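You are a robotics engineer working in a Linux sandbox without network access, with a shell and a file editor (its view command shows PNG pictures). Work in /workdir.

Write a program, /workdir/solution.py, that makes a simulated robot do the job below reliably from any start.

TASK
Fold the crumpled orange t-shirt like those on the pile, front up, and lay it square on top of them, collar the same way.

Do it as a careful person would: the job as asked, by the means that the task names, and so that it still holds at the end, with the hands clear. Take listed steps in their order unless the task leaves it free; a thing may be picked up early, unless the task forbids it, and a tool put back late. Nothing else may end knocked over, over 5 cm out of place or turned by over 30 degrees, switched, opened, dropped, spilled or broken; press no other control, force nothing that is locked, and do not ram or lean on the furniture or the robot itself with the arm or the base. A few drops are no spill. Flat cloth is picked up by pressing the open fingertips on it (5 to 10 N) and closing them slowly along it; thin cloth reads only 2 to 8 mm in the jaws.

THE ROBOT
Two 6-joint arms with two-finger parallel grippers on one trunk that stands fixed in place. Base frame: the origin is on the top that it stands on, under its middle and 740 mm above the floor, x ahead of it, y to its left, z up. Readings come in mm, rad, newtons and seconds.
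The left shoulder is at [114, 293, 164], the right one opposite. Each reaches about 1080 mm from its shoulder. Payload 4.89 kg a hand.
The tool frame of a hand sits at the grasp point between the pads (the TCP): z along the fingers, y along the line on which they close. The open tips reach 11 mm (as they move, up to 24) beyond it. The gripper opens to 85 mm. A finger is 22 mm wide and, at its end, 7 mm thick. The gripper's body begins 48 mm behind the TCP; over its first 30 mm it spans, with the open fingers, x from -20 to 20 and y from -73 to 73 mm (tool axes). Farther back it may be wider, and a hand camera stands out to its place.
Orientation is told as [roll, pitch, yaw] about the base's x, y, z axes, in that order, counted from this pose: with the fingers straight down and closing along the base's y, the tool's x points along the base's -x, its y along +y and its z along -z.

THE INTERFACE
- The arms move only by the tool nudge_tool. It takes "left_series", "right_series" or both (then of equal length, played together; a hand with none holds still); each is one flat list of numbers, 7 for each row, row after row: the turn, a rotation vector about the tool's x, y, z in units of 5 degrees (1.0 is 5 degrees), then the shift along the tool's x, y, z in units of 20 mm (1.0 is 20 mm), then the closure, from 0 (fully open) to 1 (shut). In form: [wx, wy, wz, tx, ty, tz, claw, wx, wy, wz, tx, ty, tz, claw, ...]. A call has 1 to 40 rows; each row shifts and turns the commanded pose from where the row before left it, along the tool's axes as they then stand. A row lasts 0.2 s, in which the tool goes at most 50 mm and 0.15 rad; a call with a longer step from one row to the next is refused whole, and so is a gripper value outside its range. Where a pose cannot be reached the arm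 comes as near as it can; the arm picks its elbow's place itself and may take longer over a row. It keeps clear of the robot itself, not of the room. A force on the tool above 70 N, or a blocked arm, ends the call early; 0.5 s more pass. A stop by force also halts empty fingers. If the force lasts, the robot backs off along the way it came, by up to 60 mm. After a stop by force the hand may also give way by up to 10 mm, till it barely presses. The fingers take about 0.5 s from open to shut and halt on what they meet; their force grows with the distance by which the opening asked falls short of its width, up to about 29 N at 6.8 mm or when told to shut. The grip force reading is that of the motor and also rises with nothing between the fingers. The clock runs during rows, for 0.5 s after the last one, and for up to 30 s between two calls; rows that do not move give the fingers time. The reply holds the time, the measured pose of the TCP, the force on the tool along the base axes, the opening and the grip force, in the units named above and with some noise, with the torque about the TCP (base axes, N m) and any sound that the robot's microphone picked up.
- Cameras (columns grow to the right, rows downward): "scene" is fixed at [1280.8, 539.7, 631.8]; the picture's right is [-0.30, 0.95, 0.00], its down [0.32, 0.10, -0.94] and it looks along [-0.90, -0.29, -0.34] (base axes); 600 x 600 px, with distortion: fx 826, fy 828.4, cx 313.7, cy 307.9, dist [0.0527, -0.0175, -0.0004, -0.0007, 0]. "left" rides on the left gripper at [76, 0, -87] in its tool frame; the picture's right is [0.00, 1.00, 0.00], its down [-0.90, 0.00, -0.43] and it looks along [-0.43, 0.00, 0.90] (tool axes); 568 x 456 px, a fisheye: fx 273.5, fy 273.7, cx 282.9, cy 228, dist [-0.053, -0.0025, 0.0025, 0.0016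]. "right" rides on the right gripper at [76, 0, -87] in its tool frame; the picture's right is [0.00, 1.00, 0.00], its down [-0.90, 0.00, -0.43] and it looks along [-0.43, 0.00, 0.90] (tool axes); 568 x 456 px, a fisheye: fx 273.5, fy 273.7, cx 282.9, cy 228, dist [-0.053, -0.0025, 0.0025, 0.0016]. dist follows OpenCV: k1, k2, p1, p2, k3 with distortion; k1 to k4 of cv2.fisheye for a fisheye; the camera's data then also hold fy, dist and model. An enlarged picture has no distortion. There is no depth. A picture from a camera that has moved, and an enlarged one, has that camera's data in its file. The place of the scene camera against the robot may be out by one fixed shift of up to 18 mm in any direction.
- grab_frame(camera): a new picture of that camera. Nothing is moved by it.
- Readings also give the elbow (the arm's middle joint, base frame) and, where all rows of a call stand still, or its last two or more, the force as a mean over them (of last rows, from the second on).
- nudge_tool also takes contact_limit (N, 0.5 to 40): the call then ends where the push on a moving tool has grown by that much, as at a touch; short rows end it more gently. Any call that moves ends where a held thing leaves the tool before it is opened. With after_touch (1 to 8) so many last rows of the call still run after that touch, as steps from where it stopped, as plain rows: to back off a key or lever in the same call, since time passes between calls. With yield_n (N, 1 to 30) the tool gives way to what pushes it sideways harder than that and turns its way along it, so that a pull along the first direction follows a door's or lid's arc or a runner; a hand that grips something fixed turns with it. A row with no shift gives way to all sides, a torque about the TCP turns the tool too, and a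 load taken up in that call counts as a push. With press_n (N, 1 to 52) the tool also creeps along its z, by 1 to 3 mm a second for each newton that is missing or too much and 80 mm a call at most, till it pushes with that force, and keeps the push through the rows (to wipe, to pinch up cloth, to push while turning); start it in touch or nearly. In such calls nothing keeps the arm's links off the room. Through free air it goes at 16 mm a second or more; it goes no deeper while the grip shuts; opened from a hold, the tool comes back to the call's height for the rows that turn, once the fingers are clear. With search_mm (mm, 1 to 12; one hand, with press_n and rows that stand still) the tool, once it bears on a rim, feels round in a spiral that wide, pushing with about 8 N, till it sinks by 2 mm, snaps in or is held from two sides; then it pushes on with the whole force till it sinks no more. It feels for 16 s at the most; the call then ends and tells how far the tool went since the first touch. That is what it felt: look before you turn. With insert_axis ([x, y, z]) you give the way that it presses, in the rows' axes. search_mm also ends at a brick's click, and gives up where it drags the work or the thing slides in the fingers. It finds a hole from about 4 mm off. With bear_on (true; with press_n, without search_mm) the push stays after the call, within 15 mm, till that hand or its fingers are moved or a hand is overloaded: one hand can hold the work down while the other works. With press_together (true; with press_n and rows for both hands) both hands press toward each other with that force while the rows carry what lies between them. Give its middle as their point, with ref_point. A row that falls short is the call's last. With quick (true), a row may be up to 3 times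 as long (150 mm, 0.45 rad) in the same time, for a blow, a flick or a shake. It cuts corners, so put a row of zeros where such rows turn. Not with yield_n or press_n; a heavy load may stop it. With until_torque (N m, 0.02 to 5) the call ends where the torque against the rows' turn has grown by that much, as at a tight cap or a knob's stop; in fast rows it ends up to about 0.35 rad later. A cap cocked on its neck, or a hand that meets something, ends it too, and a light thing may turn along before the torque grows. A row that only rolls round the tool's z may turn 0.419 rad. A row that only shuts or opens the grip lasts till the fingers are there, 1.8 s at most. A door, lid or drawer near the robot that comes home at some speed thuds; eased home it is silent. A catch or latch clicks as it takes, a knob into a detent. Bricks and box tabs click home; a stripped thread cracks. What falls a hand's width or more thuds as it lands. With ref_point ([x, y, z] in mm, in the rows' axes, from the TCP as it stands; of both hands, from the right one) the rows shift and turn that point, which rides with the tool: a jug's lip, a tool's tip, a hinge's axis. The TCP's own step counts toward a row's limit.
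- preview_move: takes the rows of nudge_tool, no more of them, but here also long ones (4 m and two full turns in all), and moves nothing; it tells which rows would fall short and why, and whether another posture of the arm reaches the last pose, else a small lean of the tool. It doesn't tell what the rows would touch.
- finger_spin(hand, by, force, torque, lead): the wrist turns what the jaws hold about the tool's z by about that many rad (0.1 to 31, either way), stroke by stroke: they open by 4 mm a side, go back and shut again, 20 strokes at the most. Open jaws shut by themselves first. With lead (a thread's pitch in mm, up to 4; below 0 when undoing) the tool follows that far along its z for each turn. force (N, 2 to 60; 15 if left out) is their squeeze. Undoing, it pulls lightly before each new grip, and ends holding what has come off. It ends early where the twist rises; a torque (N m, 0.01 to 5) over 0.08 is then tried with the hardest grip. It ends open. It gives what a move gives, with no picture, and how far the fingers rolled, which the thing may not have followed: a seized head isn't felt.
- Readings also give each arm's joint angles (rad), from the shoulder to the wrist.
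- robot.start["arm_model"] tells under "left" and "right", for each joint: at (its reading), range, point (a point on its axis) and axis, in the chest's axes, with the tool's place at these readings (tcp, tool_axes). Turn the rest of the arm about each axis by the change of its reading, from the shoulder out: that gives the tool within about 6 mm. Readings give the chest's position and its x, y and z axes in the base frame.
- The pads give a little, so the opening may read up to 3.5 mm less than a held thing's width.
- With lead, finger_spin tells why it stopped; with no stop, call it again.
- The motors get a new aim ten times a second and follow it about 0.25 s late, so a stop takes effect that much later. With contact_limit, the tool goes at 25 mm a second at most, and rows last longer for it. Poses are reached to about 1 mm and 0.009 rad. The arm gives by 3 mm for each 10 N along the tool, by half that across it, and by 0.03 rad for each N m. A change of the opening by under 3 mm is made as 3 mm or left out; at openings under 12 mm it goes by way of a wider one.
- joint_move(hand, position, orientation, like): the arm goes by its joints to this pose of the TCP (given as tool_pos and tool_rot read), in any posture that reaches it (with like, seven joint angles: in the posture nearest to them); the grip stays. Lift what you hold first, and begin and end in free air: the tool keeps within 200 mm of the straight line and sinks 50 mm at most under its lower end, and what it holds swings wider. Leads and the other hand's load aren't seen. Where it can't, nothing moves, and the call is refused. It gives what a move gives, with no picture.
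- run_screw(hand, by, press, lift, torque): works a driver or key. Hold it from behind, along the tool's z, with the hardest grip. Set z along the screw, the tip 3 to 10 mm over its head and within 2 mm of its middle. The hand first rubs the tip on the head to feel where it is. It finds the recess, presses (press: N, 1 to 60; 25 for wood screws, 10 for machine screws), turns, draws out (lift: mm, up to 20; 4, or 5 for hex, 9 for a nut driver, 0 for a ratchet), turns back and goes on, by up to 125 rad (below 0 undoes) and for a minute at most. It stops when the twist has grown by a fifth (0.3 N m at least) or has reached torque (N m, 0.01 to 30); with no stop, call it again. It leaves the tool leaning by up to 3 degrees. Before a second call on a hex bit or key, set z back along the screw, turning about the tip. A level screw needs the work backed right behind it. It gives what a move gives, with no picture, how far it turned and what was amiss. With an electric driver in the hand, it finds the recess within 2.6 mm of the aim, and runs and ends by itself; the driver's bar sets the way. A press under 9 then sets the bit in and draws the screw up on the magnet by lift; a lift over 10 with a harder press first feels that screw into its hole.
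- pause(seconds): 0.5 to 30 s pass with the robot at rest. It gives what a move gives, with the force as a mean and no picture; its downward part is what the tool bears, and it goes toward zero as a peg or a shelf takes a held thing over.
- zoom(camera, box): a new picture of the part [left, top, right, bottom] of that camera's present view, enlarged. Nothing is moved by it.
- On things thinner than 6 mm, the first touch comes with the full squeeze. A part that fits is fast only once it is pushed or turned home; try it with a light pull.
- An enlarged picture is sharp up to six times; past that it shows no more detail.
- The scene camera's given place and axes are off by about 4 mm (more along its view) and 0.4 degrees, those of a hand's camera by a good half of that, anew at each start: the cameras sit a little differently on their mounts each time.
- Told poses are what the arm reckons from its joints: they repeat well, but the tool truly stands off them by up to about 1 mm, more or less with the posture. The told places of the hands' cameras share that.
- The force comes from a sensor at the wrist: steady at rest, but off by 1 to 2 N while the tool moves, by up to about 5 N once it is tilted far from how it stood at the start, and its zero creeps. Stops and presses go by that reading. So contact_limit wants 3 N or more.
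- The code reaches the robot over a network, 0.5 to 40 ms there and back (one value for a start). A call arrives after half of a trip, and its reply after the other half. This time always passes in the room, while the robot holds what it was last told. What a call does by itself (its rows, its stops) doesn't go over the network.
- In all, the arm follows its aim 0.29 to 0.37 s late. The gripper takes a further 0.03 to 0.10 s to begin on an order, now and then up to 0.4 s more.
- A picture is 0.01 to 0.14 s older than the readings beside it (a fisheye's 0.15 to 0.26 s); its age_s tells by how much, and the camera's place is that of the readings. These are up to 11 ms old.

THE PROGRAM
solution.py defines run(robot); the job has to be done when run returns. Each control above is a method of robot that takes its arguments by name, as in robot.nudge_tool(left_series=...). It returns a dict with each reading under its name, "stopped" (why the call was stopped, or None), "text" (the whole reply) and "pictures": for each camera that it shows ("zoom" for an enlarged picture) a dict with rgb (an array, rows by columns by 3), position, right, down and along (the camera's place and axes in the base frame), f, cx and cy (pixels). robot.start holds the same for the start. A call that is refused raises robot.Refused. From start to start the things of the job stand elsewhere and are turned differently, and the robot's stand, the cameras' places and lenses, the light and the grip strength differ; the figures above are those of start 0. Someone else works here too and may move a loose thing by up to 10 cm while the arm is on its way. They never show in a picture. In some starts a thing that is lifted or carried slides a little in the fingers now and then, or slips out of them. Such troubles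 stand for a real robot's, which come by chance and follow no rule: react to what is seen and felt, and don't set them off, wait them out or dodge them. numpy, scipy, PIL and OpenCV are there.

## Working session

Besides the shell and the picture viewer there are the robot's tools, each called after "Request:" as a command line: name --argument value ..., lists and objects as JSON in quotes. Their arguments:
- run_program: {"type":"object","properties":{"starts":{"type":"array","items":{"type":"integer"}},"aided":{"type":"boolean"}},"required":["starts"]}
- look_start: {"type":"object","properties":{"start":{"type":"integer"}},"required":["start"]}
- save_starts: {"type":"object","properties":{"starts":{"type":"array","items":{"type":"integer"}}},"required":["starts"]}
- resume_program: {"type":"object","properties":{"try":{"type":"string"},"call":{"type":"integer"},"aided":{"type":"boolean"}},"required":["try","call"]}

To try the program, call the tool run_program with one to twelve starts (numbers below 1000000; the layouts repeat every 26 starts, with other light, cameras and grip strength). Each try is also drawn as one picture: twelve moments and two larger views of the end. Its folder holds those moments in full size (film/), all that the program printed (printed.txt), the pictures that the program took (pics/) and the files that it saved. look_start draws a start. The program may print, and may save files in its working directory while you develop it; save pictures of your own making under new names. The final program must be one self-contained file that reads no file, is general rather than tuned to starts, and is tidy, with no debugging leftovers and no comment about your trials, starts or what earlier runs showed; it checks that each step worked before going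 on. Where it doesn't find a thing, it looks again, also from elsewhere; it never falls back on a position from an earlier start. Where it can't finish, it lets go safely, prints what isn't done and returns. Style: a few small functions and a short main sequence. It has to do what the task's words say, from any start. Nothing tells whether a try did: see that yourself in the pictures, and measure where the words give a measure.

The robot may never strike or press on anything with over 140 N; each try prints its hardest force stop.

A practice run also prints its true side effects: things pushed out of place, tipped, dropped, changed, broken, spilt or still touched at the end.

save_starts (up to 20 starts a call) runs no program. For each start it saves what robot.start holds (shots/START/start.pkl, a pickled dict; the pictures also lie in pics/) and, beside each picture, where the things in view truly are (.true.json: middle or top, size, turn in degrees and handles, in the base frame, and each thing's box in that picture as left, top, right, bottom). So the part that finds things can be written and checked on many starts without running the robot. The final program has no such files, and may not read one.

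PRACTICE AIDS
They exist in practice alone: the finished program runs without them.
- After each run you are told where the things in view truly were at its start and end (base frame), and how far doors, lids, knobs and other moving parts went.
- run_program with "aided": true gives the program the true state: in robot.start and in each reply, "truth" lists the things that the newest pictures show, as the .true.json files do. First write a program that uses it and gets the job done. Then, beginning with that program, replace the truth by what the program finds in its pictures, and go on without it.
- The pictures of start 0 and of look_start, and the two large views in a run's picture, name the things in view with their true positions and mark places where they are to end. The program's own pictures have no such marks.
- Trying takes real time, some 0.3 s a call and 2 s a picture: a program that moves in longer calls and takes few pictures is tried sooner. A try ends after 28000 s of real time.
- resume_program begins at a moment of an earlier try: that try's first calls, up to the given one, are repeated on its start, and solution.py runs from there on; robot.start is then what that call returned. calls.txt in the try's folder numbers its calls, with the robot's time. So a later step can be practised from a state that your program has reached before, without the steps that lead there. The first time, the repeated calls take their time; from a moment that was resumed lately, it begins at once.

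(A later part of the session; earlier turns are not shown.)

Request:
run_program --starts '[2,3,5,13,16,21,23,24,6,14,15,11]' --aided true

```text
start 2: the program ran to its end; ended at 179 s after 93 calls; force stops 0; side effects: none; picture: runs/024_start2/film.png
truly, at the start (base frame, mm): orange t-shirt middle [240.0, 94.0, 41.0], its own corners (two of the hem, then the upper outer ends) [[271.0, 73.0, 2.0], [359.0, 106.0, 2.0], [243.0, 153.0, 1.0], [290.0, -47.0, 1.0]], the middle of its top edge [233.0, 102.0, 3.0], 14% lying open
truly, at the end (base frame, mm): orange t-shirt middle [285.0, 665.0, 51.0], its own corners (two of the hem, then the upper outer ends) [[132.0, 591.0, 49.0], [136.0, 711.0, 48.0], [214.0, 608.0, 44.0], [241.0, 711.0, 52.0]], the middle of its top edge [116.0, 667.0, 42.0], 27% lying open; folded orange t-shirt middle [270.0, 670.0, 29.0], turned 92.0 degrees; folded orange t-shirt middle [260.0, 668.0, 9.0], turned 89.0 degrees
truly, parts that move: lunch box lid turns from 0 (shut) to 105 (open) degrees: -0 at the start, -0 to -0 on the way, -0 at the end

start 3: the program ran to its end; ended at 138 s after 70 calls; force stops 0; side effects: ww pile was pushed out of place; picture: runs/024_start3/film.png
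truly, at the start (base frame, mm): orange t-shirt middle [200.0, 87.0, 41.0], its own corners (two of the hem, then the upper outer ends) [[233.0, 69.0, 2.0], [317.0, 111.0, 2.0], [197.0, 146.0, 1.0], [264.0, -48.0, 1.0]], the middle of its top edge [192.0, 94.0, 3.0], 14% lying open
truly, at the end (base frame, mm): orange t-shirt middle [180.0, 672.0, 51.0], its own corners (two of the hem, then the upper outer ends) [[153.0, 597.0, 29.0], [133.0, 724.0, 11.0], [114.0, 621.0, 38.0], [119.0, 703.0, 40.0]], the middle of its top edge [107.0, 672.0, 2.0], 19% lying open; folded orange t-shirt middle [339.0, 675.0, 29.0], turned 91.0 degrees; folded orange t-shirt middle [309.0, 671.0, 9.0], turned 89.0 degrees
truly, parts that move: lunch box lid turns from 0 (shut) to 105 (open) degrees: -0 at the start, -0 to -0 on the way, -0 at the end
Starting again: a move was stopped: stopped in row 9 (left hand): the arm was blocked (arm near the other arm); the commanded pose is now the measured one

start 5: the program ran to its end; ended at 184 s after 94 calls; force stops 0; side effects: none; picture: runs/024_start5/film.png
truly, at the start (base frame, mm): orange t-shirt middle [260.0, 139.0, 41.0], its own corners (two of the hem, then the upper outer ends) [[286.0, 112.0, 2.0], [379.0, 126.0, 2.0], [275.0, 196.0, 1.0], [279.0, -10.0, 1.0]], the middle of its top edge [255.0, 148.0, 3.0], 14% lying open
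truly, at the end (base frame, mm): orange t-shirt middle [284.0, 727.0, 52.0], its own corners (two of the hem, then the upper outer ends) [[151.0, 644.0, 47.0], [163.0, 781.0, 46.0], [226.0, 676.0, 44.0], [234.0, 750.0, 49.0]], the middle of its top edge [105.0, 707.0, 41.0], 30% lying open; folded orange t-shirt middle [267.0, 722.0, 29.0], turned 94.0 degrees; folded orange t-shirt middle [256.0, 715.0, 9.0], turned 91.0 degrees
truly, parts that move: lunch box lid turns from 0 (shut) to 105 (open) degrees: -0 at the start, -0 to -0 on the way, -0 at the end

start 13: the program ran to its end; ended at 178 s after 93 calls; force stops 0; side effects: none; picture: runs/024_start13/film.png
truly, at the start (base frame, mm): orange t-shirt middle [199.0, 74.0, 41.0], its own corners (two of the hem, then the upper outer ends) [[234.0, 64.0, 2.0], [309.0, 121.0, 2.0], [184.0, 132.0, 1.0], [288.0, -46.0, 1.0]], the middle of its top edge [190.0, 80.0, 3.0], 14% lying open
truly, at the end (base frame, mm): orange t-shirt middle [279.0, 670.0, 51.0], its own corners (two of the hem, then the upper outer ends) [[139.0, 620.0, 46.0], [140.0, 741.0, 48.0], [215.0, 624.0, 44.0], [230.0, 707.0, 51.0]], the middle of its top edge [101.0, 669.0, 41.0], 28% lying open; folded orange t-shirt middle [267.0, 673.0, 29.0], turned 92.0 degrees; folded orange t-shirt middle [258.0, 671.0, 9.0], turned 90.0 degrees
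truly, parts that move: lunch box lid turns from 0 (shut) to 105 (open) degrees: -0 at the start, -0 to -0 on the way, -0 at the end

start 16: the program ran to its end; ended at 145 s after 70 calls; force stops 0; side effects: none; picture: runs/024_start16/film.png
truly, at the start (base frame, mm): orange t-shirt middle [232.0, 70.0, 41.0], its own corners (two of the hem, then the upper outer ends) [[263.0, 50.0, 2.0], [351.0, 85.0, 2.0], [233.0, 129.0, 1.0], [285.0, -70.0, 1.0]], the middle of its top edge [225.0, 77.0, 3.0], 14% lying open
truly, at the end (base frame, mm): orange t-shirt middle [180.0, 669.0, 53.0], its own corners (two of the hem, then the upper outer ends) [[134.0, 593.0, 41.0], [95.0, 727.0, 16.0], [110.0, 634.0, 36.0], [160.0, 711.0, 63.0]], the middle of its top edge [108.0, 670.0, 2.0], 19% lying open; folded orange t-shirt middle [320.0, 673.0, 29.0], turned 90.0 degrees; folded orange t-shirt middle [291.0, 670.0, 9.0], turned 88.0 degrees; tape dispenser middle [-195.0, 910.0, 36.0], turned 70.0 degrees
truly, parts that move: lunch box lid turns from 0 (shut) to 105 (open) degrees: -0 at the start, -0 to -0 on the way, -0 at the end
Starting again: a move was stopped: stopped in row 8 (left hand): the arm was blocked (arm near the other arm); the commanded pose is now the measured one

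start 21: the program ran to its end; ended at 186 s after 98 calls; force stops 0; side effects: none; picture: runs/024_start21/film.png
truly, at the start (base frame, mm): orange t-shirt middle [203.0, 68.0, 41.0], its own corners (two of the hem, then the upper outer ends) [[241.0, 69.0, 2.0], [294.0, 146.0, 2.0], [172.0, 118.0, 1.0], [325.0, -19.0, 1.0]], the middle of its top edge [193.0, 70.0, 3.0], 14% lying open
truly, at the end (base frame, mm): orange t-shirt middle [283.0, 679.0, 53.0], its own corners (two of the hem, then the upper outer ends) [[115.0, 599.0, 42.0], [124.0, 739.0, 47.0], [214.0, 630.0, 44.0], [280.0, 691.0, 55.0]], the middle of its top edge [121.0, 679.0, 52.0], 28% lying open; folded orange t-shirt middle [269.0, 674.0, 29.0], turned 93.0 degrees; folded orange t-shirt middle [260.0, 672.0, 9.0], turned 90.0 degrees
truly, parts that move: lunch box lid turns from 0 (shut) to 105 (open) degrees: -0 at the start, -0 to -0 on the way, -0 at the end

start 23: the program ran to its end; ended at 95 s after 68 calls; force stops 1, the hardest at 70 N; side effects: ww tee is still touched; picture: runs/024_start23/film.png
truly, at the start (base frame, mm): orange t-shirt middle [189.0, 17.0, 41.0], its own corners (two of the hem, then the upper outer ends) [[154.0, 30.0, 2.0], [75.0, -23.0, 2.0], [200.0, -41.0, 1.0], [107.0, 142.0, 1.0]], the middle of its top edge [197.0, 11.0, 3.0], 14% lying open; lunch box lid middle [552.0, 390.0, 67.0], turned to -0.0 degrees (shut 0.0, open 105.0)
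truly, at the end (base frame, mm): orange t-shirt middle [357.0, -163.0, 88.0], its own corners (two of the hem, then the upper outer ends) [[428.0, -139.0, 46.0], [95.0, -60.0, 8.0], [386.0, -218.0, 23.0], [508.0, -111.0, 74.0]], the middle of its top edge [417.0, -162.0, 2.0], 16% lying open; folded orange t-shirt middle [139.0, -674.0, 29.0], turned -89.0 degrees; folded orange t-shirt middle [156.0, -669.0, 9.0], turned -91.0 degrees
truly, parts that move: lunch box lid turns from 0 (shut) to 105 (open) degrees: -0 at the start, -0 to -0 on the way, -0 at the end
Starting again: an arm has no room for a move
Starting again: an arm has no room for a move
Starting again: an arm has no room for a move

start 24: the program ran to its end; ended at 135 s after 68 calls; force stops 0; side effects: ww tee is still touched; picture: runs/024_start24/film.png
truly, at the start (base frame, mm): orange t-shirt middle [285.0, 78.0, 41.0], its own corners (two of the hem, then the upper outer ends) [[319.0, 62.0, 2.0], [402.0, 108.0, 2.0], [279.0, 137.0, 1.0], [356.0, -54.0, 1.0]], the middle of its top edge [277.0, 85.0, 3.0], 14% lying open
truly, at the end (base frame, mm): orange t-shirt middle [293.0, 671.0, 132.0], its own corners (two of the hem, then the upper outer ends) [[280.0, 618.0, 120.0], [247.0, 747.0, 106.0], [267.0, 616.0, 189.0], [276.0, 690.0, 192.0]], the middle of its top edge [235.0, 670.0, 106.0], 11% lying open; folded orange t-shirt middle [320.0, 672.0, 29.0], turned 91.0 degrees; folded orange t-shirt middle [288.0, 670.0, 9.0], turned 88.0 degrees
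truly, parts that move: lunch box lid turns from 0 (shut) to 105 (open) degrees: -0 at the start, -0 to -0 on the way, -0 at the end
Starting again: an arm fell short

start 6: the program ran to its end; ended at 186 s after 94 calls; force stops 0; side effects: none; picture: runs/024_start6/film.png
truly, at the start (base frame, mm): orange t-shirt middle [183.0, 59.0, 41.0], its own corners (two of the hem, then the upper outer ends) [[220.0, 59.0, 2.0], [276.0, 134.0, 2.0], [153.0, 111.0, 1.0], [301.0, -32.0, 1.0]], the middle of its top edge [173.0, 62.0, 3.0], 14% lying open; folded orange t-shirt middle [212.0, 724.0, 29.0], turned 91.0 degrees; folded orange t-shirt middle [194.0, 719.0, 9.0], turned 89.0 degrees
truly, at the end (base frame, mm): orange t-shirt middle [252.0, 721.0, 51.0], its own corners (two of the hem, then the upper outer ends) [[92.0, 611.0, 50.0], [98.0, 761.0, 54.0], [191.0, 678.0, 48.0], [212.0, 768.0, 52.0]], the middle of its top edge [78.0, 713.0, 47.0], 27% lying open; folded orange t-shirt middle [228.0, 718.0, 29.0], turned 94.0 degrees; folded orange t-shirt middle [221.0, 710.0, 9.0], turned 91.0 degrees
truly, parts that move: lunch box lid turns from 0 (shut) to 105 (open) degrees: -0 at the start, -0 to -0 on the way, -0 at the end

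start 14: the program ran to its end; ended at 160 s after 85 calls; force stops 0; side effects: none; picture: runs/024_start14/film.png
truly, at the start (base frame, mm): orange t-shirt middle [178.0, 135.0, 41.0], its own corners (two of the hem, then the upper outer ends) [[212.0, 122.0, 2.0], [292.0, 172.0, 2.0], [168.0, 194.0, 1.0], [256.0, 8.0, 1.0]], the middle of its top edge [169.0, 142.0, 3.0], 14% lying open; folded orange t-shirt middle [212.0, 724.0, 29.0], turned 91.0 degrees; folded orange t-shirt middle [194.0, 719.0, 9.0], turned 89.0 degrees
truly, at the end (base frame, mm): orange t-shirt middle [80.0, 718.0, 47.0], its own corners (two of the hem, then the upper outer ends) [[29.0, 668.0, 5.0], [35.0, 758.0, 13.0], [13.0, 672.0, 55.0], [13.0, 761.0, 60.0]], the middle of its top edge [27.0, 711.0, 2.0], 20% lying open; folded orange t-shirt middle [224.0, 720.0, 29.0], turned 93.0 degrees; folded orange t-shirt middle [217.0, 713.0, 9.0], turned 90.0 degrees
truly, parts that move: lunch box lid turns from 0 (shut) to 105 (open) degrees: -0 at the start, -0 to -0 on the way, -0 at the end
Starting again: an arm has no room for a move

start 15: the program ran to its end; ended at 165 s after 86 calls; force stops 0; side effects: none; picture: runs/024_start15/film.png
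truly, at the start (base frame, mm): orange t-shirt middle [186.0, 147.0, 41.0], its own corners (two of the hem, then the upper outer ends) [[222.0, 137.0, 2.0], [295.0, 197.0, 2.0], [170.0, 204.0, 1.0], [280.0, 30.0, 1.0]], the middle of its top edge [177.0, 152.0, 3.0], 14% lying open
truly, at the end (base frame, mm): orange t-shirt middle [109.0, 724.0, 46.0], its own corners (two of the hem, then the upper outer ends) [[75.0, 552.0, 2.0], [41.0, 757.0, 16.0], [55.0, 670.0, 45.0], [63.0, 745.0, 50.0]], the middle of its top edge [49.0, 744.0, 1.0], 22% lying open; folded orange t-shirt middle [227.0, 722.0, 29.0], turned 91.0 degrees; folded orange t-shirt middle [221.0, 718.0, 9.0], turned 89.0 degrees
truly, parts that move: lunch box lid turns from 0 (shut) to 105 (open) degrees: -0 at the start, -0 to -0 on the way, -0 at the end
Starting again: an arm fell short

start 11: the program ran to its end; ended at 164 s after 82 calls; force stops 0; side effects: ww pile was pushed out of place; ww pile was pushed out of place; picture: runs/024_start11/film.png
truly, at the start (base frame, mm): orange t-shirt middle [187.0, -9.0, 41.0], its own corners (two of the hem, then the upper outer ends) [[149.0, -10.0, 2.0], [96.0, -87.0, 2.0], [218.0, -59.0, 1.0], [65.0, 78.0, 1.0]], the middle of its top edge [197.0, -11.0, 3.0], 14% lying open; lunch box lid middle [552.0, 390.0, 67.0], turned to -0.0 degrees (shut 0.0, open 105.0); lunch box middle [555.0, 390.0, 22.0], turned -78.0 degrees
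truly, at the end (base frame, mm): orange t-shirt middle [262.0, 26.0, 13.0], its own corners (two of the hem, then the upper outer ends) [[163.0, 127.0, 12.0], [329.0, 142.0, 5.0], [226.0, 95.0, 27.0], [263.0, 94.0, 6.0]], the middle of its top edge [264.0, 225.0, 2.0], 31% lying open; folded orange t-shirt middle [320.0, -682.0, 29.0], turned -90.0 degrees
truly, parts that move: lunch box lid turns from 0 (shut) to 105 (open) degrees: -0 at the start, -0 to -0 on the way, -0 at the end
Starting again: the pile did not slide
```

```bash
cd /workdir; cat dev/brief.sh; cat dev/sheet.py dev/fin.py dev/tops.py; for s in 2 5 13 21 6; do echo "=== $s"; head -1 runs/024_start$s/log.txt;  sed -n '/== draw_pile_near/,$p' runs/024_start$s/log.txt | cut -c1-220 | grep -v "zoom" ; done | head -150
```

```text
#!/bin/bash
for d in /workdir/runs/$1_*; do echo -n "${d##*start}: "; grep -E "^==|!!|stretch ->|END|fold_line|side_line|find_neck|folded_shape|^lay" $d/log.txt | tail -n +4 | sed -E 's/folded_shape -> Rectangle.*length=/[/; s/ width=//; s/(side_line|fold_line) -> .*/\1/; s/np.int64//; s/stretch ->//; s/find_neck ->//; s/ +/ /g; s/== (.{9}).*/\1/; s/== //' | cut -c1-70 | tr '\n' ';' | cut -c1-${2:-800}; echo; done
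import sys,glob,pickle,cv2,numpy as np,os
# usage: sheet.py run [pattern] [cols] [size]
run=sum([sorted(glob.glob(f'/workdir/runs/{x}')) for x in sys.argv[1].split(',')],[])
pat=sys.argv[2] if len(sys.argv)>2 else 'p*'
cols=int(sys.argv[3]) if len(sys.argv)>3 else 4
S=int(sys.argv[4]) if len(sys.argv)>4 else 420
ims=[]
for r in run:
  for f in sorted(set(sum([glob.glob(f'{r}/{p}.pkl') for p in pat.split(',')],[]))):
    im=pickle.load(open(f,'rb'))['rgb'][:,:,::-1]; k=S/max(im.shape[:2]); im=cv2.resize(im,None,fx=k,fy=k,interpolation=cv2.INTER_AREA)
    im=np.pad(im,((0,S-im.shape[0]),(0,S-im.shape[1]),(0,0)))
    cv2.putText(im,r.split('start')[-1]+' '+os.path.basename(f)[:-4],(4,16),0,0.5,(0,255,255),1); ims.append(im)
cols=min(cols,len(ims))
while len(ims)%cols: ims.append(ims[0]*0)
cv2.imwrite('/workdir/view/a.png',np.vstack([np.hstack(ims[i:i+cols]) for i in range(0,len(ims),cols)]))
import sys,glob,pickle,cv2,numpy as np,os
# fin.py runglobs stage-pattern picks cols size : the picks-th pictures matching the pattern, per run
a=sys.argv; S=int(a[5]); ims=[]
for r in sum([sorted(glob.glob(f'/workdir/runs/{x}')) for x in a[1].split(',')],[]):
  fs=sorted(set(sum([glob.glob(f'{r}/{p}.pkl') for p in a[2].split(',')],[])),key=lambda f:int(os.path.basename(f)[1:].split('_')[0]))
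  if not fs: continue
  for i in map(int,a[3].split(',')):
    if not -len(fs)<=i<len(fs): ims.append(np.zeros((S,S,3),np.uint8)); continue
    f=fs[i]; im=pickle.load(open(f,'rb'))['rgb'][:,:,::-1]; k=S/max(im.shape[:2]); im=cv2.resize(im,None,fx=k,fy=k,interpolation=cv2.INTER_AREA)
    im=np.pad(im,((0,S-im.shape[0]),(0,S-im.shape[1]),(0,0)))
    cv2.putText(im,r.split('start')[-1]+' '+os.path.basename(f)[:-4],(4,16),0,0.5,(0,255,255),1); ims.append(im)
cols=min(int(a[4]),len(ims))
while len(ims)%cols: ims.append(ims[0]*0)
cv2.imwrite('/workdir/view/a.png',np.vstack([np.hstack(ims[i:i+cols]) for i in range(0,len(ims),cols)]))
import sys,glob; sys.path.insert(0,'/workdir/dev')
from lib import *
# tops.py runglob pattern cols res [x0 x1 y0 y1 z]
a=sys.argv; cols=int(a[3]); res=float(a[4]); b=[float(x) for x in a[5:]] or [0,560,-450,450,5]
ims=[]
for r in sum([sorted(glob.glob(f'/workdir/runs/{x}')) for x in a[1].split(',')],[]):
  for f in sorted(set(sum([glob.glob(f'{r}/{p}.pkl') for p in a[2].split(',')],[]))):
    c=load(f); im=c.top(b[0:2],b[2:4],b[4],res)[:,:,::-1].copy()
    for x in np.arange(np.ceil(b[0]/100)*100,b[1],100):
        for y in np.arange(np.ceil(b[2]/100)*100,b[3],100): cv2.drawMarker(im,(int((y-b[2])/res),int((x-b[0])/res)),(255,0,0),0,9 if y==0 else 4)
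    t=c.d.get('truth')
    if t:
        for n,p in zip(['H1','H2','S2','S1','N'],t['own_corners']+[t['neck']]):
            q=(int((p[1]-b[2])/res),int((p[0]-b[0])/res)); cv2.circle(im,q,2,(0,255,0),-1); cv2.putText(im,n,q,0,.4,(0,255,0),1)
    cv2.putText(im,r.split('start')[-1]+' '+os.path.basename(f)[:-4],(4,14),0,0.45,(0,255,255),1); ims.append(im)
cols=min(cols,len(ims))
while len(ims)%cols: ims.append(ims[0]*0)
cv2.imwrite('/workdir/view/b.png',np.vstack([np.hstack(ims[i:i+cols]) for i in range(0,len(ims),cols)]))
=== 2
variant {'flap': 80, 'brink': 28, 'bite': 10, 'flop': 20, 'lift': 22, 'roll': 305}
== draw_pile_near
  #56 mv12 t=111.7 r=1964 L[413 669 442] F[ 0.1  0.2 -1. ] w85.3 
  #57 p16 left [[349, -136, 1], [246, -146, 2], [332, -98, 9], [227, -90, 14], [282, -195, 2]] 41.0
  folded_shape -> Rectangle(centre=([267.8, 670.2]), collar=([-1., -0.]), length=349.4, width=276.8)
== push_pile
  #58 mv23 t=117.3 r=1976 L[116 676 162] F[-0.4  0.2 -0.5] w85.3 
  #59 mv10 t=120.0 r=1980 L[460 670 441] F[-0.1  0.9 -0.9] w85.3 
  #60 p17 left [[349, -136, 1], [246, -146, 2], [332, -98, 9], [227, -90, 14], [282, -195, 2]] 41.0
  folded_shape -> Rectangle(centre=([323., 666.]), collar=([-1., 0.]), length=354.0, width=276.0)
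== take_packet
  #61 mv9 t=122.8 r=1987 L[378 191 430] F[ 0.3  0.7 -0.6] w85.3 R[ 380 -189  432] F[0.  0.4 1.9] w85.3 
  #62 p18 left [[349, -136, 1], [246, -146, 2], [332, -98, 9], [227, -90, 14], [282, -195, 2]] 41.0
  #63 p19 right
  folded_shape -> Rectangle(centre=([272.2, -39.2]), collar=([ 0.1, -1. ]), length=344.2, width=286.8)
  fill 0.8895203135234178
  #64 mv11 t=126.7 r=2033 L[179 -99  21] F[0.3 1.5 4.3] w85.3 R[388 -79  24] F[-0.5  0.2  6.9] w82.8 
  #65 mv6 t=128.8 r=2129 L[180 -99  35] F[ 1.1  1.7 12.4] w18.7 R[391 -77  36] F[-1.7 -0.4 13.5] w14.4 
  #66 mv1 t=129.8 r=2190 L[179 -99  34] F[ 4.7  1.6 16.8] w15.1 R[390 -77  36] F[-1.2  2.2 17.4] w11.2 
  take_packet -> (Rectangle(centre=([272.2, -39.2]), collar=([ 0.1, -1. ]), length=344.2, width=286.8), {'left': (57.4), 'right': (49.4)})
== lay_on_pile
  #67 mv31 t=136.7 r=2481 L[335 768 277] F[-0.1 -0.9 -0.8] w14.0 R[335 549 263] F[1.2 0.8 0.3] w10.4 
  #68 mv14 t=140.6 r=2625 L[194 769  94] F[-0.3 -5.4 -0.6] w13.7 R[188 549  90] F[0.3 1.2 4. ] w10.1 
  #70 mv8 t=142.9 r=2671 L[244 770 199] F[ 0.   0.  -2.3] w60.1 R[227 506 181] F[ 0.1 -3.5  3. ] w60.1 
  #71 mv9 t=145.6 r=2676 R[452   1 430] F[0.6 0.  1.3] w82.8 
== push_pile
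  #72 mv31 t=152.5 r=2704 L[475 652 160] F[ 0.   0.6 -0.6] w85.0 
== pull_straight
  #73 mv12 t=155.6 r=2707 L[410 672 440] F[ 0.5  0.5 -0.9] w85.0 
  #74 p21 left [[79, 598, 7], [72, 706, 15], [60, 611, 50], [76, 710, 53], [86, 664, 2]] 93.0
  pile_under -> Rectangle(centre=([269. , 668.5]), collar=([-1., -0.]), length=354.0, width=276.0)
  #75 mv13 t=159.3 r=2722 L[259 780  71] F[-0.2 -1.1  1.3] w50.4 R[261 549  66] F[-0.3 -3.3  4. ] w50.4 
  #76 mv6 t=161.8 r=2765 L[260 781  72] F[-0.6 -2.6  5.5] w7.6 R[264 548  63] F[ 0.2 -2.6  3.6] w5.0 
  #77 mv13 t=165.1 r=2836 L[423 775  74] F[-1.9 -1.5  2.7] w7.2 R[438 537  71] F[-1.1 -2.3  2.8] w5.0 
  #79 mv9 t=167.6 r=2878 L[424 745 196] F[ 0.  -0.3 -0.5] w60.1 R[461 491 171] F[ 0.4 -2.3  2.9] w60.5 
  #80 mv8 t=170.0 r=2881 R[449   1 432] F[ 0.5 -0.5  1. ] w85.3 
== check_stack
  #81 mv8 t=172.3 r=2883 L[408 669 440] F[ 0.6  0.3 -0.6] w85.3 
  #82 p23 left [[132, 591, 49], [136, 711, 48], [214, 608, 44], [241, 711, 52], [116, 667, 42]] 84.0
  check_stack -> (([ 1.3, 18.4]), ([[ 0.8, 11.3], [ 3.8, -2.2]]))
== push_pile
== finish
  #83 mv7 t=174.5 r=2889 R[518 330 250] F[ 0.6 -4.3  3.9] w85.3 
== inspect
  #84 mv3 t=175.8 r=2891 L[460 668 400] F[ 0.2  0.9 -0.8] w85.3 
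  #85 p24 left [[132, 591, 49], [136, 711, 48], [214, 608, 44], [241, 711, 52], [116, 667, 42]] 84.0
  #87 p26 right
  #90 mv3 t=177.2 r=2899 L[408 668 441] F[ 0.3  0.9 -0.6] w85.3 
  #91 p29 left [[132, 591, 49], [136, 711, 48], [214, 608, 44], [241, 711, 52], [116, 667, 42]] 84.0
  #92 mv3 t=178.7 r=2902 L[340 668 400] F[ 0.1  0.8 -0.3] w85.3 
  #93 p30 left [[132, 591, 49], [136, 711, 48], [214, 608, 44], [241, 711, 52], [116, 667, 42]] 84.0
END 178.7
=== 5
variant {'flap': 80, 'brink': 28, 'bite': 10, 'flop': 20, 'lift': 22, 'roll': 322}
== draw_pile_near
  #56 mv13 t=111.0 r=1962 L[404 724 438] F[-0.7  0.1 -0.6] w85.3 
  #57 p16 left [[353, -177, 4], [218, -169, 6], [322, -103, 5], [245, -99, 11], [280, -231, 2]] 37.0
  folded_shape -> Rectangle(centre=([262.9, 723.1]), collar=([-1., -0.]), length=351.6, width=278.8)
== push_pile
  #58 mv22 t=116.2 r=1972 L[129 737 160] F[-0.2 -0.4 -0.5] w85.3 
  #59 mv8 t=118.5 r=1976 L[472 716 440] F[-1.1 -0.1 -1.1] w85.3 
  #60 p17 left [[353, -177, 4], [218, -169, 6], [322, -103, 5], [245, -99, 11], [280, -231, 2]] 37.0
  folded_shape -> Rectangle(centre=([342.1, 721.8]), collar=([-1., -0.]), length=351.1, width=279.5)
== take_packet
  #61 mv9 t=121.1 r=1980 L[380 190 432] F[-0.3 -0.1 -1.2] w85.3 R[ 380 -189  431] F[0.8 0.  0.4] w84.8 
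  #62 p18 left [[353, -177, 4], [218, -169, 6], [322, -103, 5], [245, -99, 11], [280, -231, 2]] 37.0
  #63 p19 right
  folded_shape -> Rectangle(centre=([272., -62.]), collar=([-0., -1.]), length=372.0, width=296.0)
  fill 0.9039886660854403
  #64 mv11 t=124.4 r=2012 L[ 167 -127   20] F[-0.8  0.4  1.9] w85.3 R[ 384 -124   22] F[ 1.1 -0.2  3.2] w85.3 
  #65 mv6 t=126.7 r=2120 L[ 169 -127   34] F[1.3 0.  5.8] w11.6 R[ 386 -126   35] F[-1.2  2.4 12.2] w17.3 
  #66 mv1 t=128.1 r=2207 L[ 168 -127   33] F[ 4.1 -1.1 11. ] w11.1 R[ 386 -125   34] F[-1.3  2.7 19.3] w15.9 
  take_packet -> (Rectangle(centre=([272., -62.]), collar=([-0., -1.]), length=372.0, width=296.0), {'left': (73.7), 'right': (65.1)})
== lay_on_pile
  #67 mv33 t=135.4 r=2557 L[356 830 303] F[ 0.1 -4.8 -1. ] w10.8 R[359 596 275] F[-1.1  5.5 -0.3] w14.0 
  #68 mv12 t=139.4 r=2730 L[205 825  99] F[-1.6 -4.9 -0.8] w10.5 R[212 591  90] F[0.1 7.3 0.6] w11.6 
  #70 mv9 t=141.9 r=2780 L[245 826 216] F[-0.6  0.2 -1.2] w59.9 R[247 544 180] F[0.  1.5 0.2] w59.9 
  #71 mv10 t=144.8 r=2784 R[451   1 432] F[ 0.  -0.6  1.4] w85.3 
== push_pile
  #72 mv33 t=152.0 r=2823 L[445 721 161] F[-0.8 -0.2 -0.1] w83.2 
== pull_straight
  #73 mv12 t=155.0 r=2827 L[383 725 439] F[-0.8 -0.1 -0.5] w83.2 
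  #74 p21 left [[46, 631, 15], [36, 763, 23], [84, 660, 50], [82, 735, 49], [59, 699, 3]] 89.0
  pile_under -> Rectangle(centre=([238.9, 720.2]), collar=([-1., -0.]), length=351.1, width=279.5)
  #75 mv14 t=158.8 r=2848 L[255 836  70] F[-0.7  0.   1.7] w50.0 R[280 588  68] F[-0.6  0.9  1.5] w50.5 
  #76 mv6 t=160.7 r=2888 L[254 837  71] F[-0.1 -1.2  7.6] w7.6 R[278 586  68] F[0.2 1.  5.3] w7.3 
  #77 mv10 t=163.6 r=2962 L[389 843  72] F[-3.7 -0.5  3.5] w7.3 R[402 589  69] F[-1.7  1.6  2.4] w6.8 
  #79 mv9 t=166.3 r=3006 L[389 842 200] F[-0.5 -0.3 -0.8] w60.5 R[407 538 169] F[0.  1.4 0.7] w60.5 
  #80 mv9 t=169.6 r=3011 R[450   1 432] F[ 1.  -0.4  0.8] w82.9 
== check_stack
  #81 mv7 t=171.6 r=3014 L[378 721 440] F[-1.   0.4 -1.2] w85.3 
  #82 p23 left [[124, 642, 47], [138, 779, 46], [200, 673, 44], [208, 748, 49], [78, 705, 41]] 77.0
  check_stack -> (([ 1. , 19.6]), ([[12.1, -0.8], [21.5, 0.8]]))
== push_pile
  #83 mv20 t=176.7 r=3036 L[ 62 695 161] F[-0.7 -0.8 -0.7] w85.3 
== finish
  #84 mv7 t=178.7 r=3040 R[519 331 251] F[-0.5  0.7  0.9] w82.9 
== inspect
  #85 mv9 t=181.1 r=3043 L[452 723 400] F[-1.   0.  -1.3] w85.3 
  #86 p24 left [[151, 644, 47], [163, 781, 46], [226, 676, 44], [234, 750, 49], [105, 707, 41]] 77.0
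  #88 p26 right
  #91 mv3 t=182.6 r=3052 L[402 724 440] F[-0.6  0.3 -0.9] w85.3 
  #92 p29 left [[151, 644, 47], [163, 781, 46], [226, 676, 44], [234, 750, 49], [105, 707, 41]] 77.0
  #93 mv3 t=184.1 r=3055 L[333 724 400] F[-0.3  0.5 -1. ] w85.3 
  #94 p30 left [[151, 644, 47], [163, 781, 46], [226, 676, 44], [234, 750, 49], [105, 707, 41]] 77.0
END 184.1
=== 13
variant {'flap': 95, 'brink': 28, 'bite': 10, 'flop': 20, 'lift': 22, 'roll': 322}
== draw_pile_near
  #56 mv12 t=111.7 r=1996 L[407 670 440] F[ 0.2 -1.   0.6] w85.2 
  #57 p16 left [[319, -176, 3], [204, -173, 4], [311, -106, 5], [240, -113, 15], [276, -227, 2]] 35.0
  folded_shape -> Rectangle(centre=([263.9, 671.2]), collar=([-1., -0.]), length=349.6, width=279.2)
== push_pile
  #58 mv23 t=117.2 r=2008 L[116 677 163] F[ 0.3  0.4 -0.8] w85.2 
  #59 mv10 t=119.9 r=2012 L[460 670 441] F[-0.3 -0.8  0.2] w85.2 
  #60 p17 left [[319, -176, 3], [204, -173, 4], [311, -106, 5], [240, -113, 15], [276, -227, 2]] 35.0
  folded_shape -> Rectangle(centre=([315.8, 669.8]), collar=([-1., -0.]), length=360.6, width=278.2)
== take_packet
  #61 mv9 t=122.6 r=2018 L[379 191 430] F[ 0.2 -0.4  0.4] w85.2 R[ 381 -189  430] F[ 0.2 -0.9  0.2] w85.2 
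  #62 p18 left [[319, -176, 3], [204, -173, 4], [311, -106, 5], [240, -113, 15], [276, -227, 2]] 35.0
  #63 p19 right
  folded_shape -> Rectangle(centre=([268., -65.]), collar=([-0., -1.]), length=362.0, width=300.0)
  fill 0.8984162062615102
  #64 mv11 t=125.9 r=2044 L[ 159 -107   22] F[-0.1 -0.2  2.4] w85.2 R[ 386 -111   22] F[ 0.  -0.1  2.9] w85.2 
  #65 mv6 t=128.9 r=2194 L[ 162 -110   34] F[-0.1 -0.3  9.2] w14.8 R[ 387 -108   34] F[-2.4  1.1 12.9] w15.6 
  #66 mv1 t=129.8 r=2237 L[ 162 -110   33] F[ 2.2  0.2 13. ] w14.8 R[ 386 -108   34] F[ 0.4  0.8 17.2] w15.6 
  take_packet -> (Rectangle(centre=([268., -65.]), collar=([-0., -1.]), length=362.0, width=300.0), {'left': (67.2), 'right': (62.3)})
== lay_on_pile
  #67 mv34 t=137.3 r=2537 L[326 781 283] F[ 0.8 -3.  -0.4] w13.6 R[331 538 258] F[ 3.8  3.3 -3.3] w13.3 
  #68 mv13 t=141.0 r=2688 L[190 780  94] F[-1.9 -3.4  1.5] w12.8 R[187 542  91] F[ 2.8  0.  -0.6] w12.1 
  #70 mv8 t=143.6 r=2748 L[239 782 199] F[-1.5 -1.3  0.2] w60.4 R[228 502 181] F[ 2.1 -2.7 -0.5] w60.0 
  #71 mv9 t=146.1 r=2753 R[450   0 430] F[-0.2 -1.1  0.8] w85.2 
== push_pile
  #72 mv31 t=153.0 r=2784 L[470 666 161] F[ 0.8  0.  -0.7] w84.3 
== pull_straight
  #73 mv12 t=156.1 r=2787 L[404 672 440] F[ 0.4  0.  -0.2] w84.3 
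  #74 p21 left [[63, 616, 3], [71, 734, 16], [71, 620, 48], [62, 701, 53], [86, 661, 2]] 95.0
  pile_under -> Rectangle(centre=([259.8, 672.6]), collar=([-1., -0.]), length=360.6, width=278.2)
  #75 mv13 t=159.8 r=2816 L[254 777  72] F[1.4 0.  0.1] w50.3 R[261 542  66] F[ 2.2 -3.1  0.3] w50.0 
  #76 mv6 t=161.7 r=2854 L[254 775  73] F[ 0.3 -2.3  7.1] w8.3 R[264 542  63] F[ 1.6 -2.7  1.6] w6.8 
  #77 mv11 t=164.6 r=2929 L[417 780  75] F[-3.4 -1.4  6.1] w7.7 R[432 540  70] F[ 0.9  0.7 -0.2] w6.5 
  #79 mv9 t=167.2 r=2973 L[417 750 194] F[ 1.5  0.4 -2.1] w60.9 R[455 493 169] F[ 2.4 -0.5 -1.5] w60.4 
  #80 mv8 t=169.4 r=2976 R[450   1 432] F[-0.1 -0.8  0.7] w85.2 
== check_stack
  #81 mv8 t=171.7 r=2979 L[401 673 440] F[ 0.  -0.3  0.2] w85.2 
  #82 p23 left [[139, 620, 46], [140, 741, 48], [215, 624, 44], [230, 707, 51], [101, 669, 41]] 80.0
  check_stack -> (([ 2. , 18.3]), ([[ 3.4, 12.9], [ 7.8, 0.5]]))
== push_pile
== finish
```

```bash
cd /workdir && python dev/fin.py '024_start2,024_start5,024_start13,024_start21,024_start6' '*zoom_inspect' 0,1,2 3 520; bash dev/brief.sh 024 1000
```

```text
11: spread_di; 675.0; 839.6;lay_yoke;take_shou; (([276., 34.]), (154), (1.5)); 606.9;lay_open;take_side; side_line; 584.9;lay_open;take_side; fold_line; 644.6;fold_side;take_cros; [660.0,292.0);fold_half;draw_pile; [362.9,280.1);push_pile; [406.5,287.2); !! the pile did not slide;END 164.3;

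13: spread_di; 790.4;lay_yoke;take_shou; (([228., -78.]), (-146), (3.0)); 635.8;lay_open;take_side; fold_line; 645.8;fold_side;take_cros; [659.4,273.2);fold_half;draw_pile; [349.6,279.2);push_pile; [360.6,278.2);take_pack; [362.0,300.0);lay_on_pi;push_pile;pull_stra;check_sta;push_pile;finish;inspect;END 178.4;

14: spread_di; 807.2;lay_yoke;take_shou; (([224., -82.]), (-150), (3.4)); 628.6;lay_open;take_side; fold_line; 644.6;fold_side;take_cros; [669.2,280.3);fold_half;draw_pile; [349.9,275.9);push_pile; [351.1,278.1);take_pack; [348.0,294.0);lay_on_pi;push_pile;pull_stra; !! an arm has no room for a move ('left', 'fore', 61, '0/14', array([;finish;inspect;END 160.0;

15: spread_di; 783.9;lay_yoke;take_shou; (([224., -84.]), (-148), (3.8)); 626.0;lay_open;take_side; fold_line; 648.7;fold_side;take_cros; [672.0,278.0);fold_half;draw_pile; [355.6,283.0);push_pile; [355.1,282.4);take_pack; [364.4,311.4);lay_on_pi;push_pile;pull_stra; !! an arm fell short;finish;inspect;END 165.2;

16: spread_di; 816.3;lay_yoke;take_shou; (([228., -70.]), (-148), (4.6)); 659.7;lay_open;take_side; fold_line; 646.2;fold_side;take_cros; [683.9,270.0);fold_half;draw_pile; [355.1,282.2);push_pile; [358.0,280.0);take_pack; [345.8,293.5);lay_on_pi; !! a move was stopped: stopped in row 8 (left hand): the arm was bloc;END 145.3;

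2: spread_di; 794.5;lay_yoke;take_shou; (([232., -48.]), (-150), (2.2)); 608.1;lay_open;take_side; fold_line; 643.2;fold_side;take_cros; [667.1,267.0);fold_half;draw_pile; [349.4,276.8);push_pile; [354.0,276.0);take_pack; [344.2,286.8);lay_on_pi;push_pile;pull_stra;check_sta;push_pile;finish;inspect;END 178.7;

21: spread_di; 784.3;lay_yoke;take_shou; (([238., -82.]), (-144), (5.1)); (([226., -68.]), (-148), (5.0)); 642.3;lay_open;take_side; fold_line; 655.1;fold_side;take_cros; [682.8,279.5);fold_half;draw_pile; [351.5,278.9);push_pile; [363.5,280.0);take_pack; [334.8,300.7);lay_on_pi;push_pile;pull_stra;check_sta;push_pile;finish;inspect;END 186.2;

23:  !! a move was stopped: stopped in row 4 (left hand): the force on the;spread_di; !! a place is out of reach; !! a place is out of reach; !! a place is out of reach; !! a place is out of reach; !! a place is out of reach; !! a place is out of reach; !! a place is out of reach; !! an arm has no room for a move ('left', 'fore', 50, '0/21', array([;spread_di; !! a place is out of reach; !! a place is out of reach; !! a place is out of reach; !! a place is out of reach; !! a place is out of reach; !! a place is out of reach; !! a place is out of reach; !! an arm has no room for a move ('left', 'front', -42, '8/21', array;spread_di; !! a place is out of reach; !! a place is out of reach; !! a place is out of reach; !! a place is out of reach; !! a place is out of reach; !! a place is out of reach; !! a place is out of reach; !! an arm has no room for a move ('left', 'front', -48, '8/21', array;push_pile;finish; !! a place is out of reach;inspect;END 95.2;

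24: spread_di; 789.3;lay_yoke;take_shou; (([240., -82.]), (-146), (2.9)); 640.7;lay_open;take_side; fold_line; 648.5;fold_side;take_cros; [672.0,260.5);fold_half;draw_pile; [347.5,277.1);push_pile; [358.0,276.0);take_pack; [348.0,300.0);lay_on_pi; !! an arm fell short;END 134.7;

3: spread_di; 801.5;lay_yoke;take_shou; (([232., -50.]), (-146), (1.9)); 623.4;lay_open;take_side; fold_line; 640.1;fold_side;take_cros; [666.0,268.0);fold_half;draw_pile; [347.9,277.8);push_pile; [355.8,278.1);take_pack; [342.6,296.4);lay_on_pi; !! a move was stopped: stopped in row 9 (left hand): the arm was bloc;END 137.8;

5: spread_di; 804.6;lay_yoke;take_shou; (([214., -70.]), (-152), (6.4)); 646.0;lay_open;take_side; fold_line; 647.5;fold_side;take_cros; [666.0,280.0);fold_half;draw_pile; [351.6,278.8);push_pile; [351.1,279.5);take_pack; [372.0,296.0);lay_on_pi;push_pile;pull_stra;check_sta;push_pile;finish;inspect;END 184.1;

6: spread_di; 800.8;lay_yoke;take_shou; (([218., -94.]), (-148), (5.6)); 648.5;lay_open;take_side; fold_line; 647.9;fold_side;take_cros; [680.0,280.0);fold_half;draw_pile; [355.2,279.5);push_pile; [353.5,281.0);take_pack; [344.2,298.9);lay_on_pi;push_pile;pull_stra;check_sta;push_pile;finish;inspect;END 185.7;
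```

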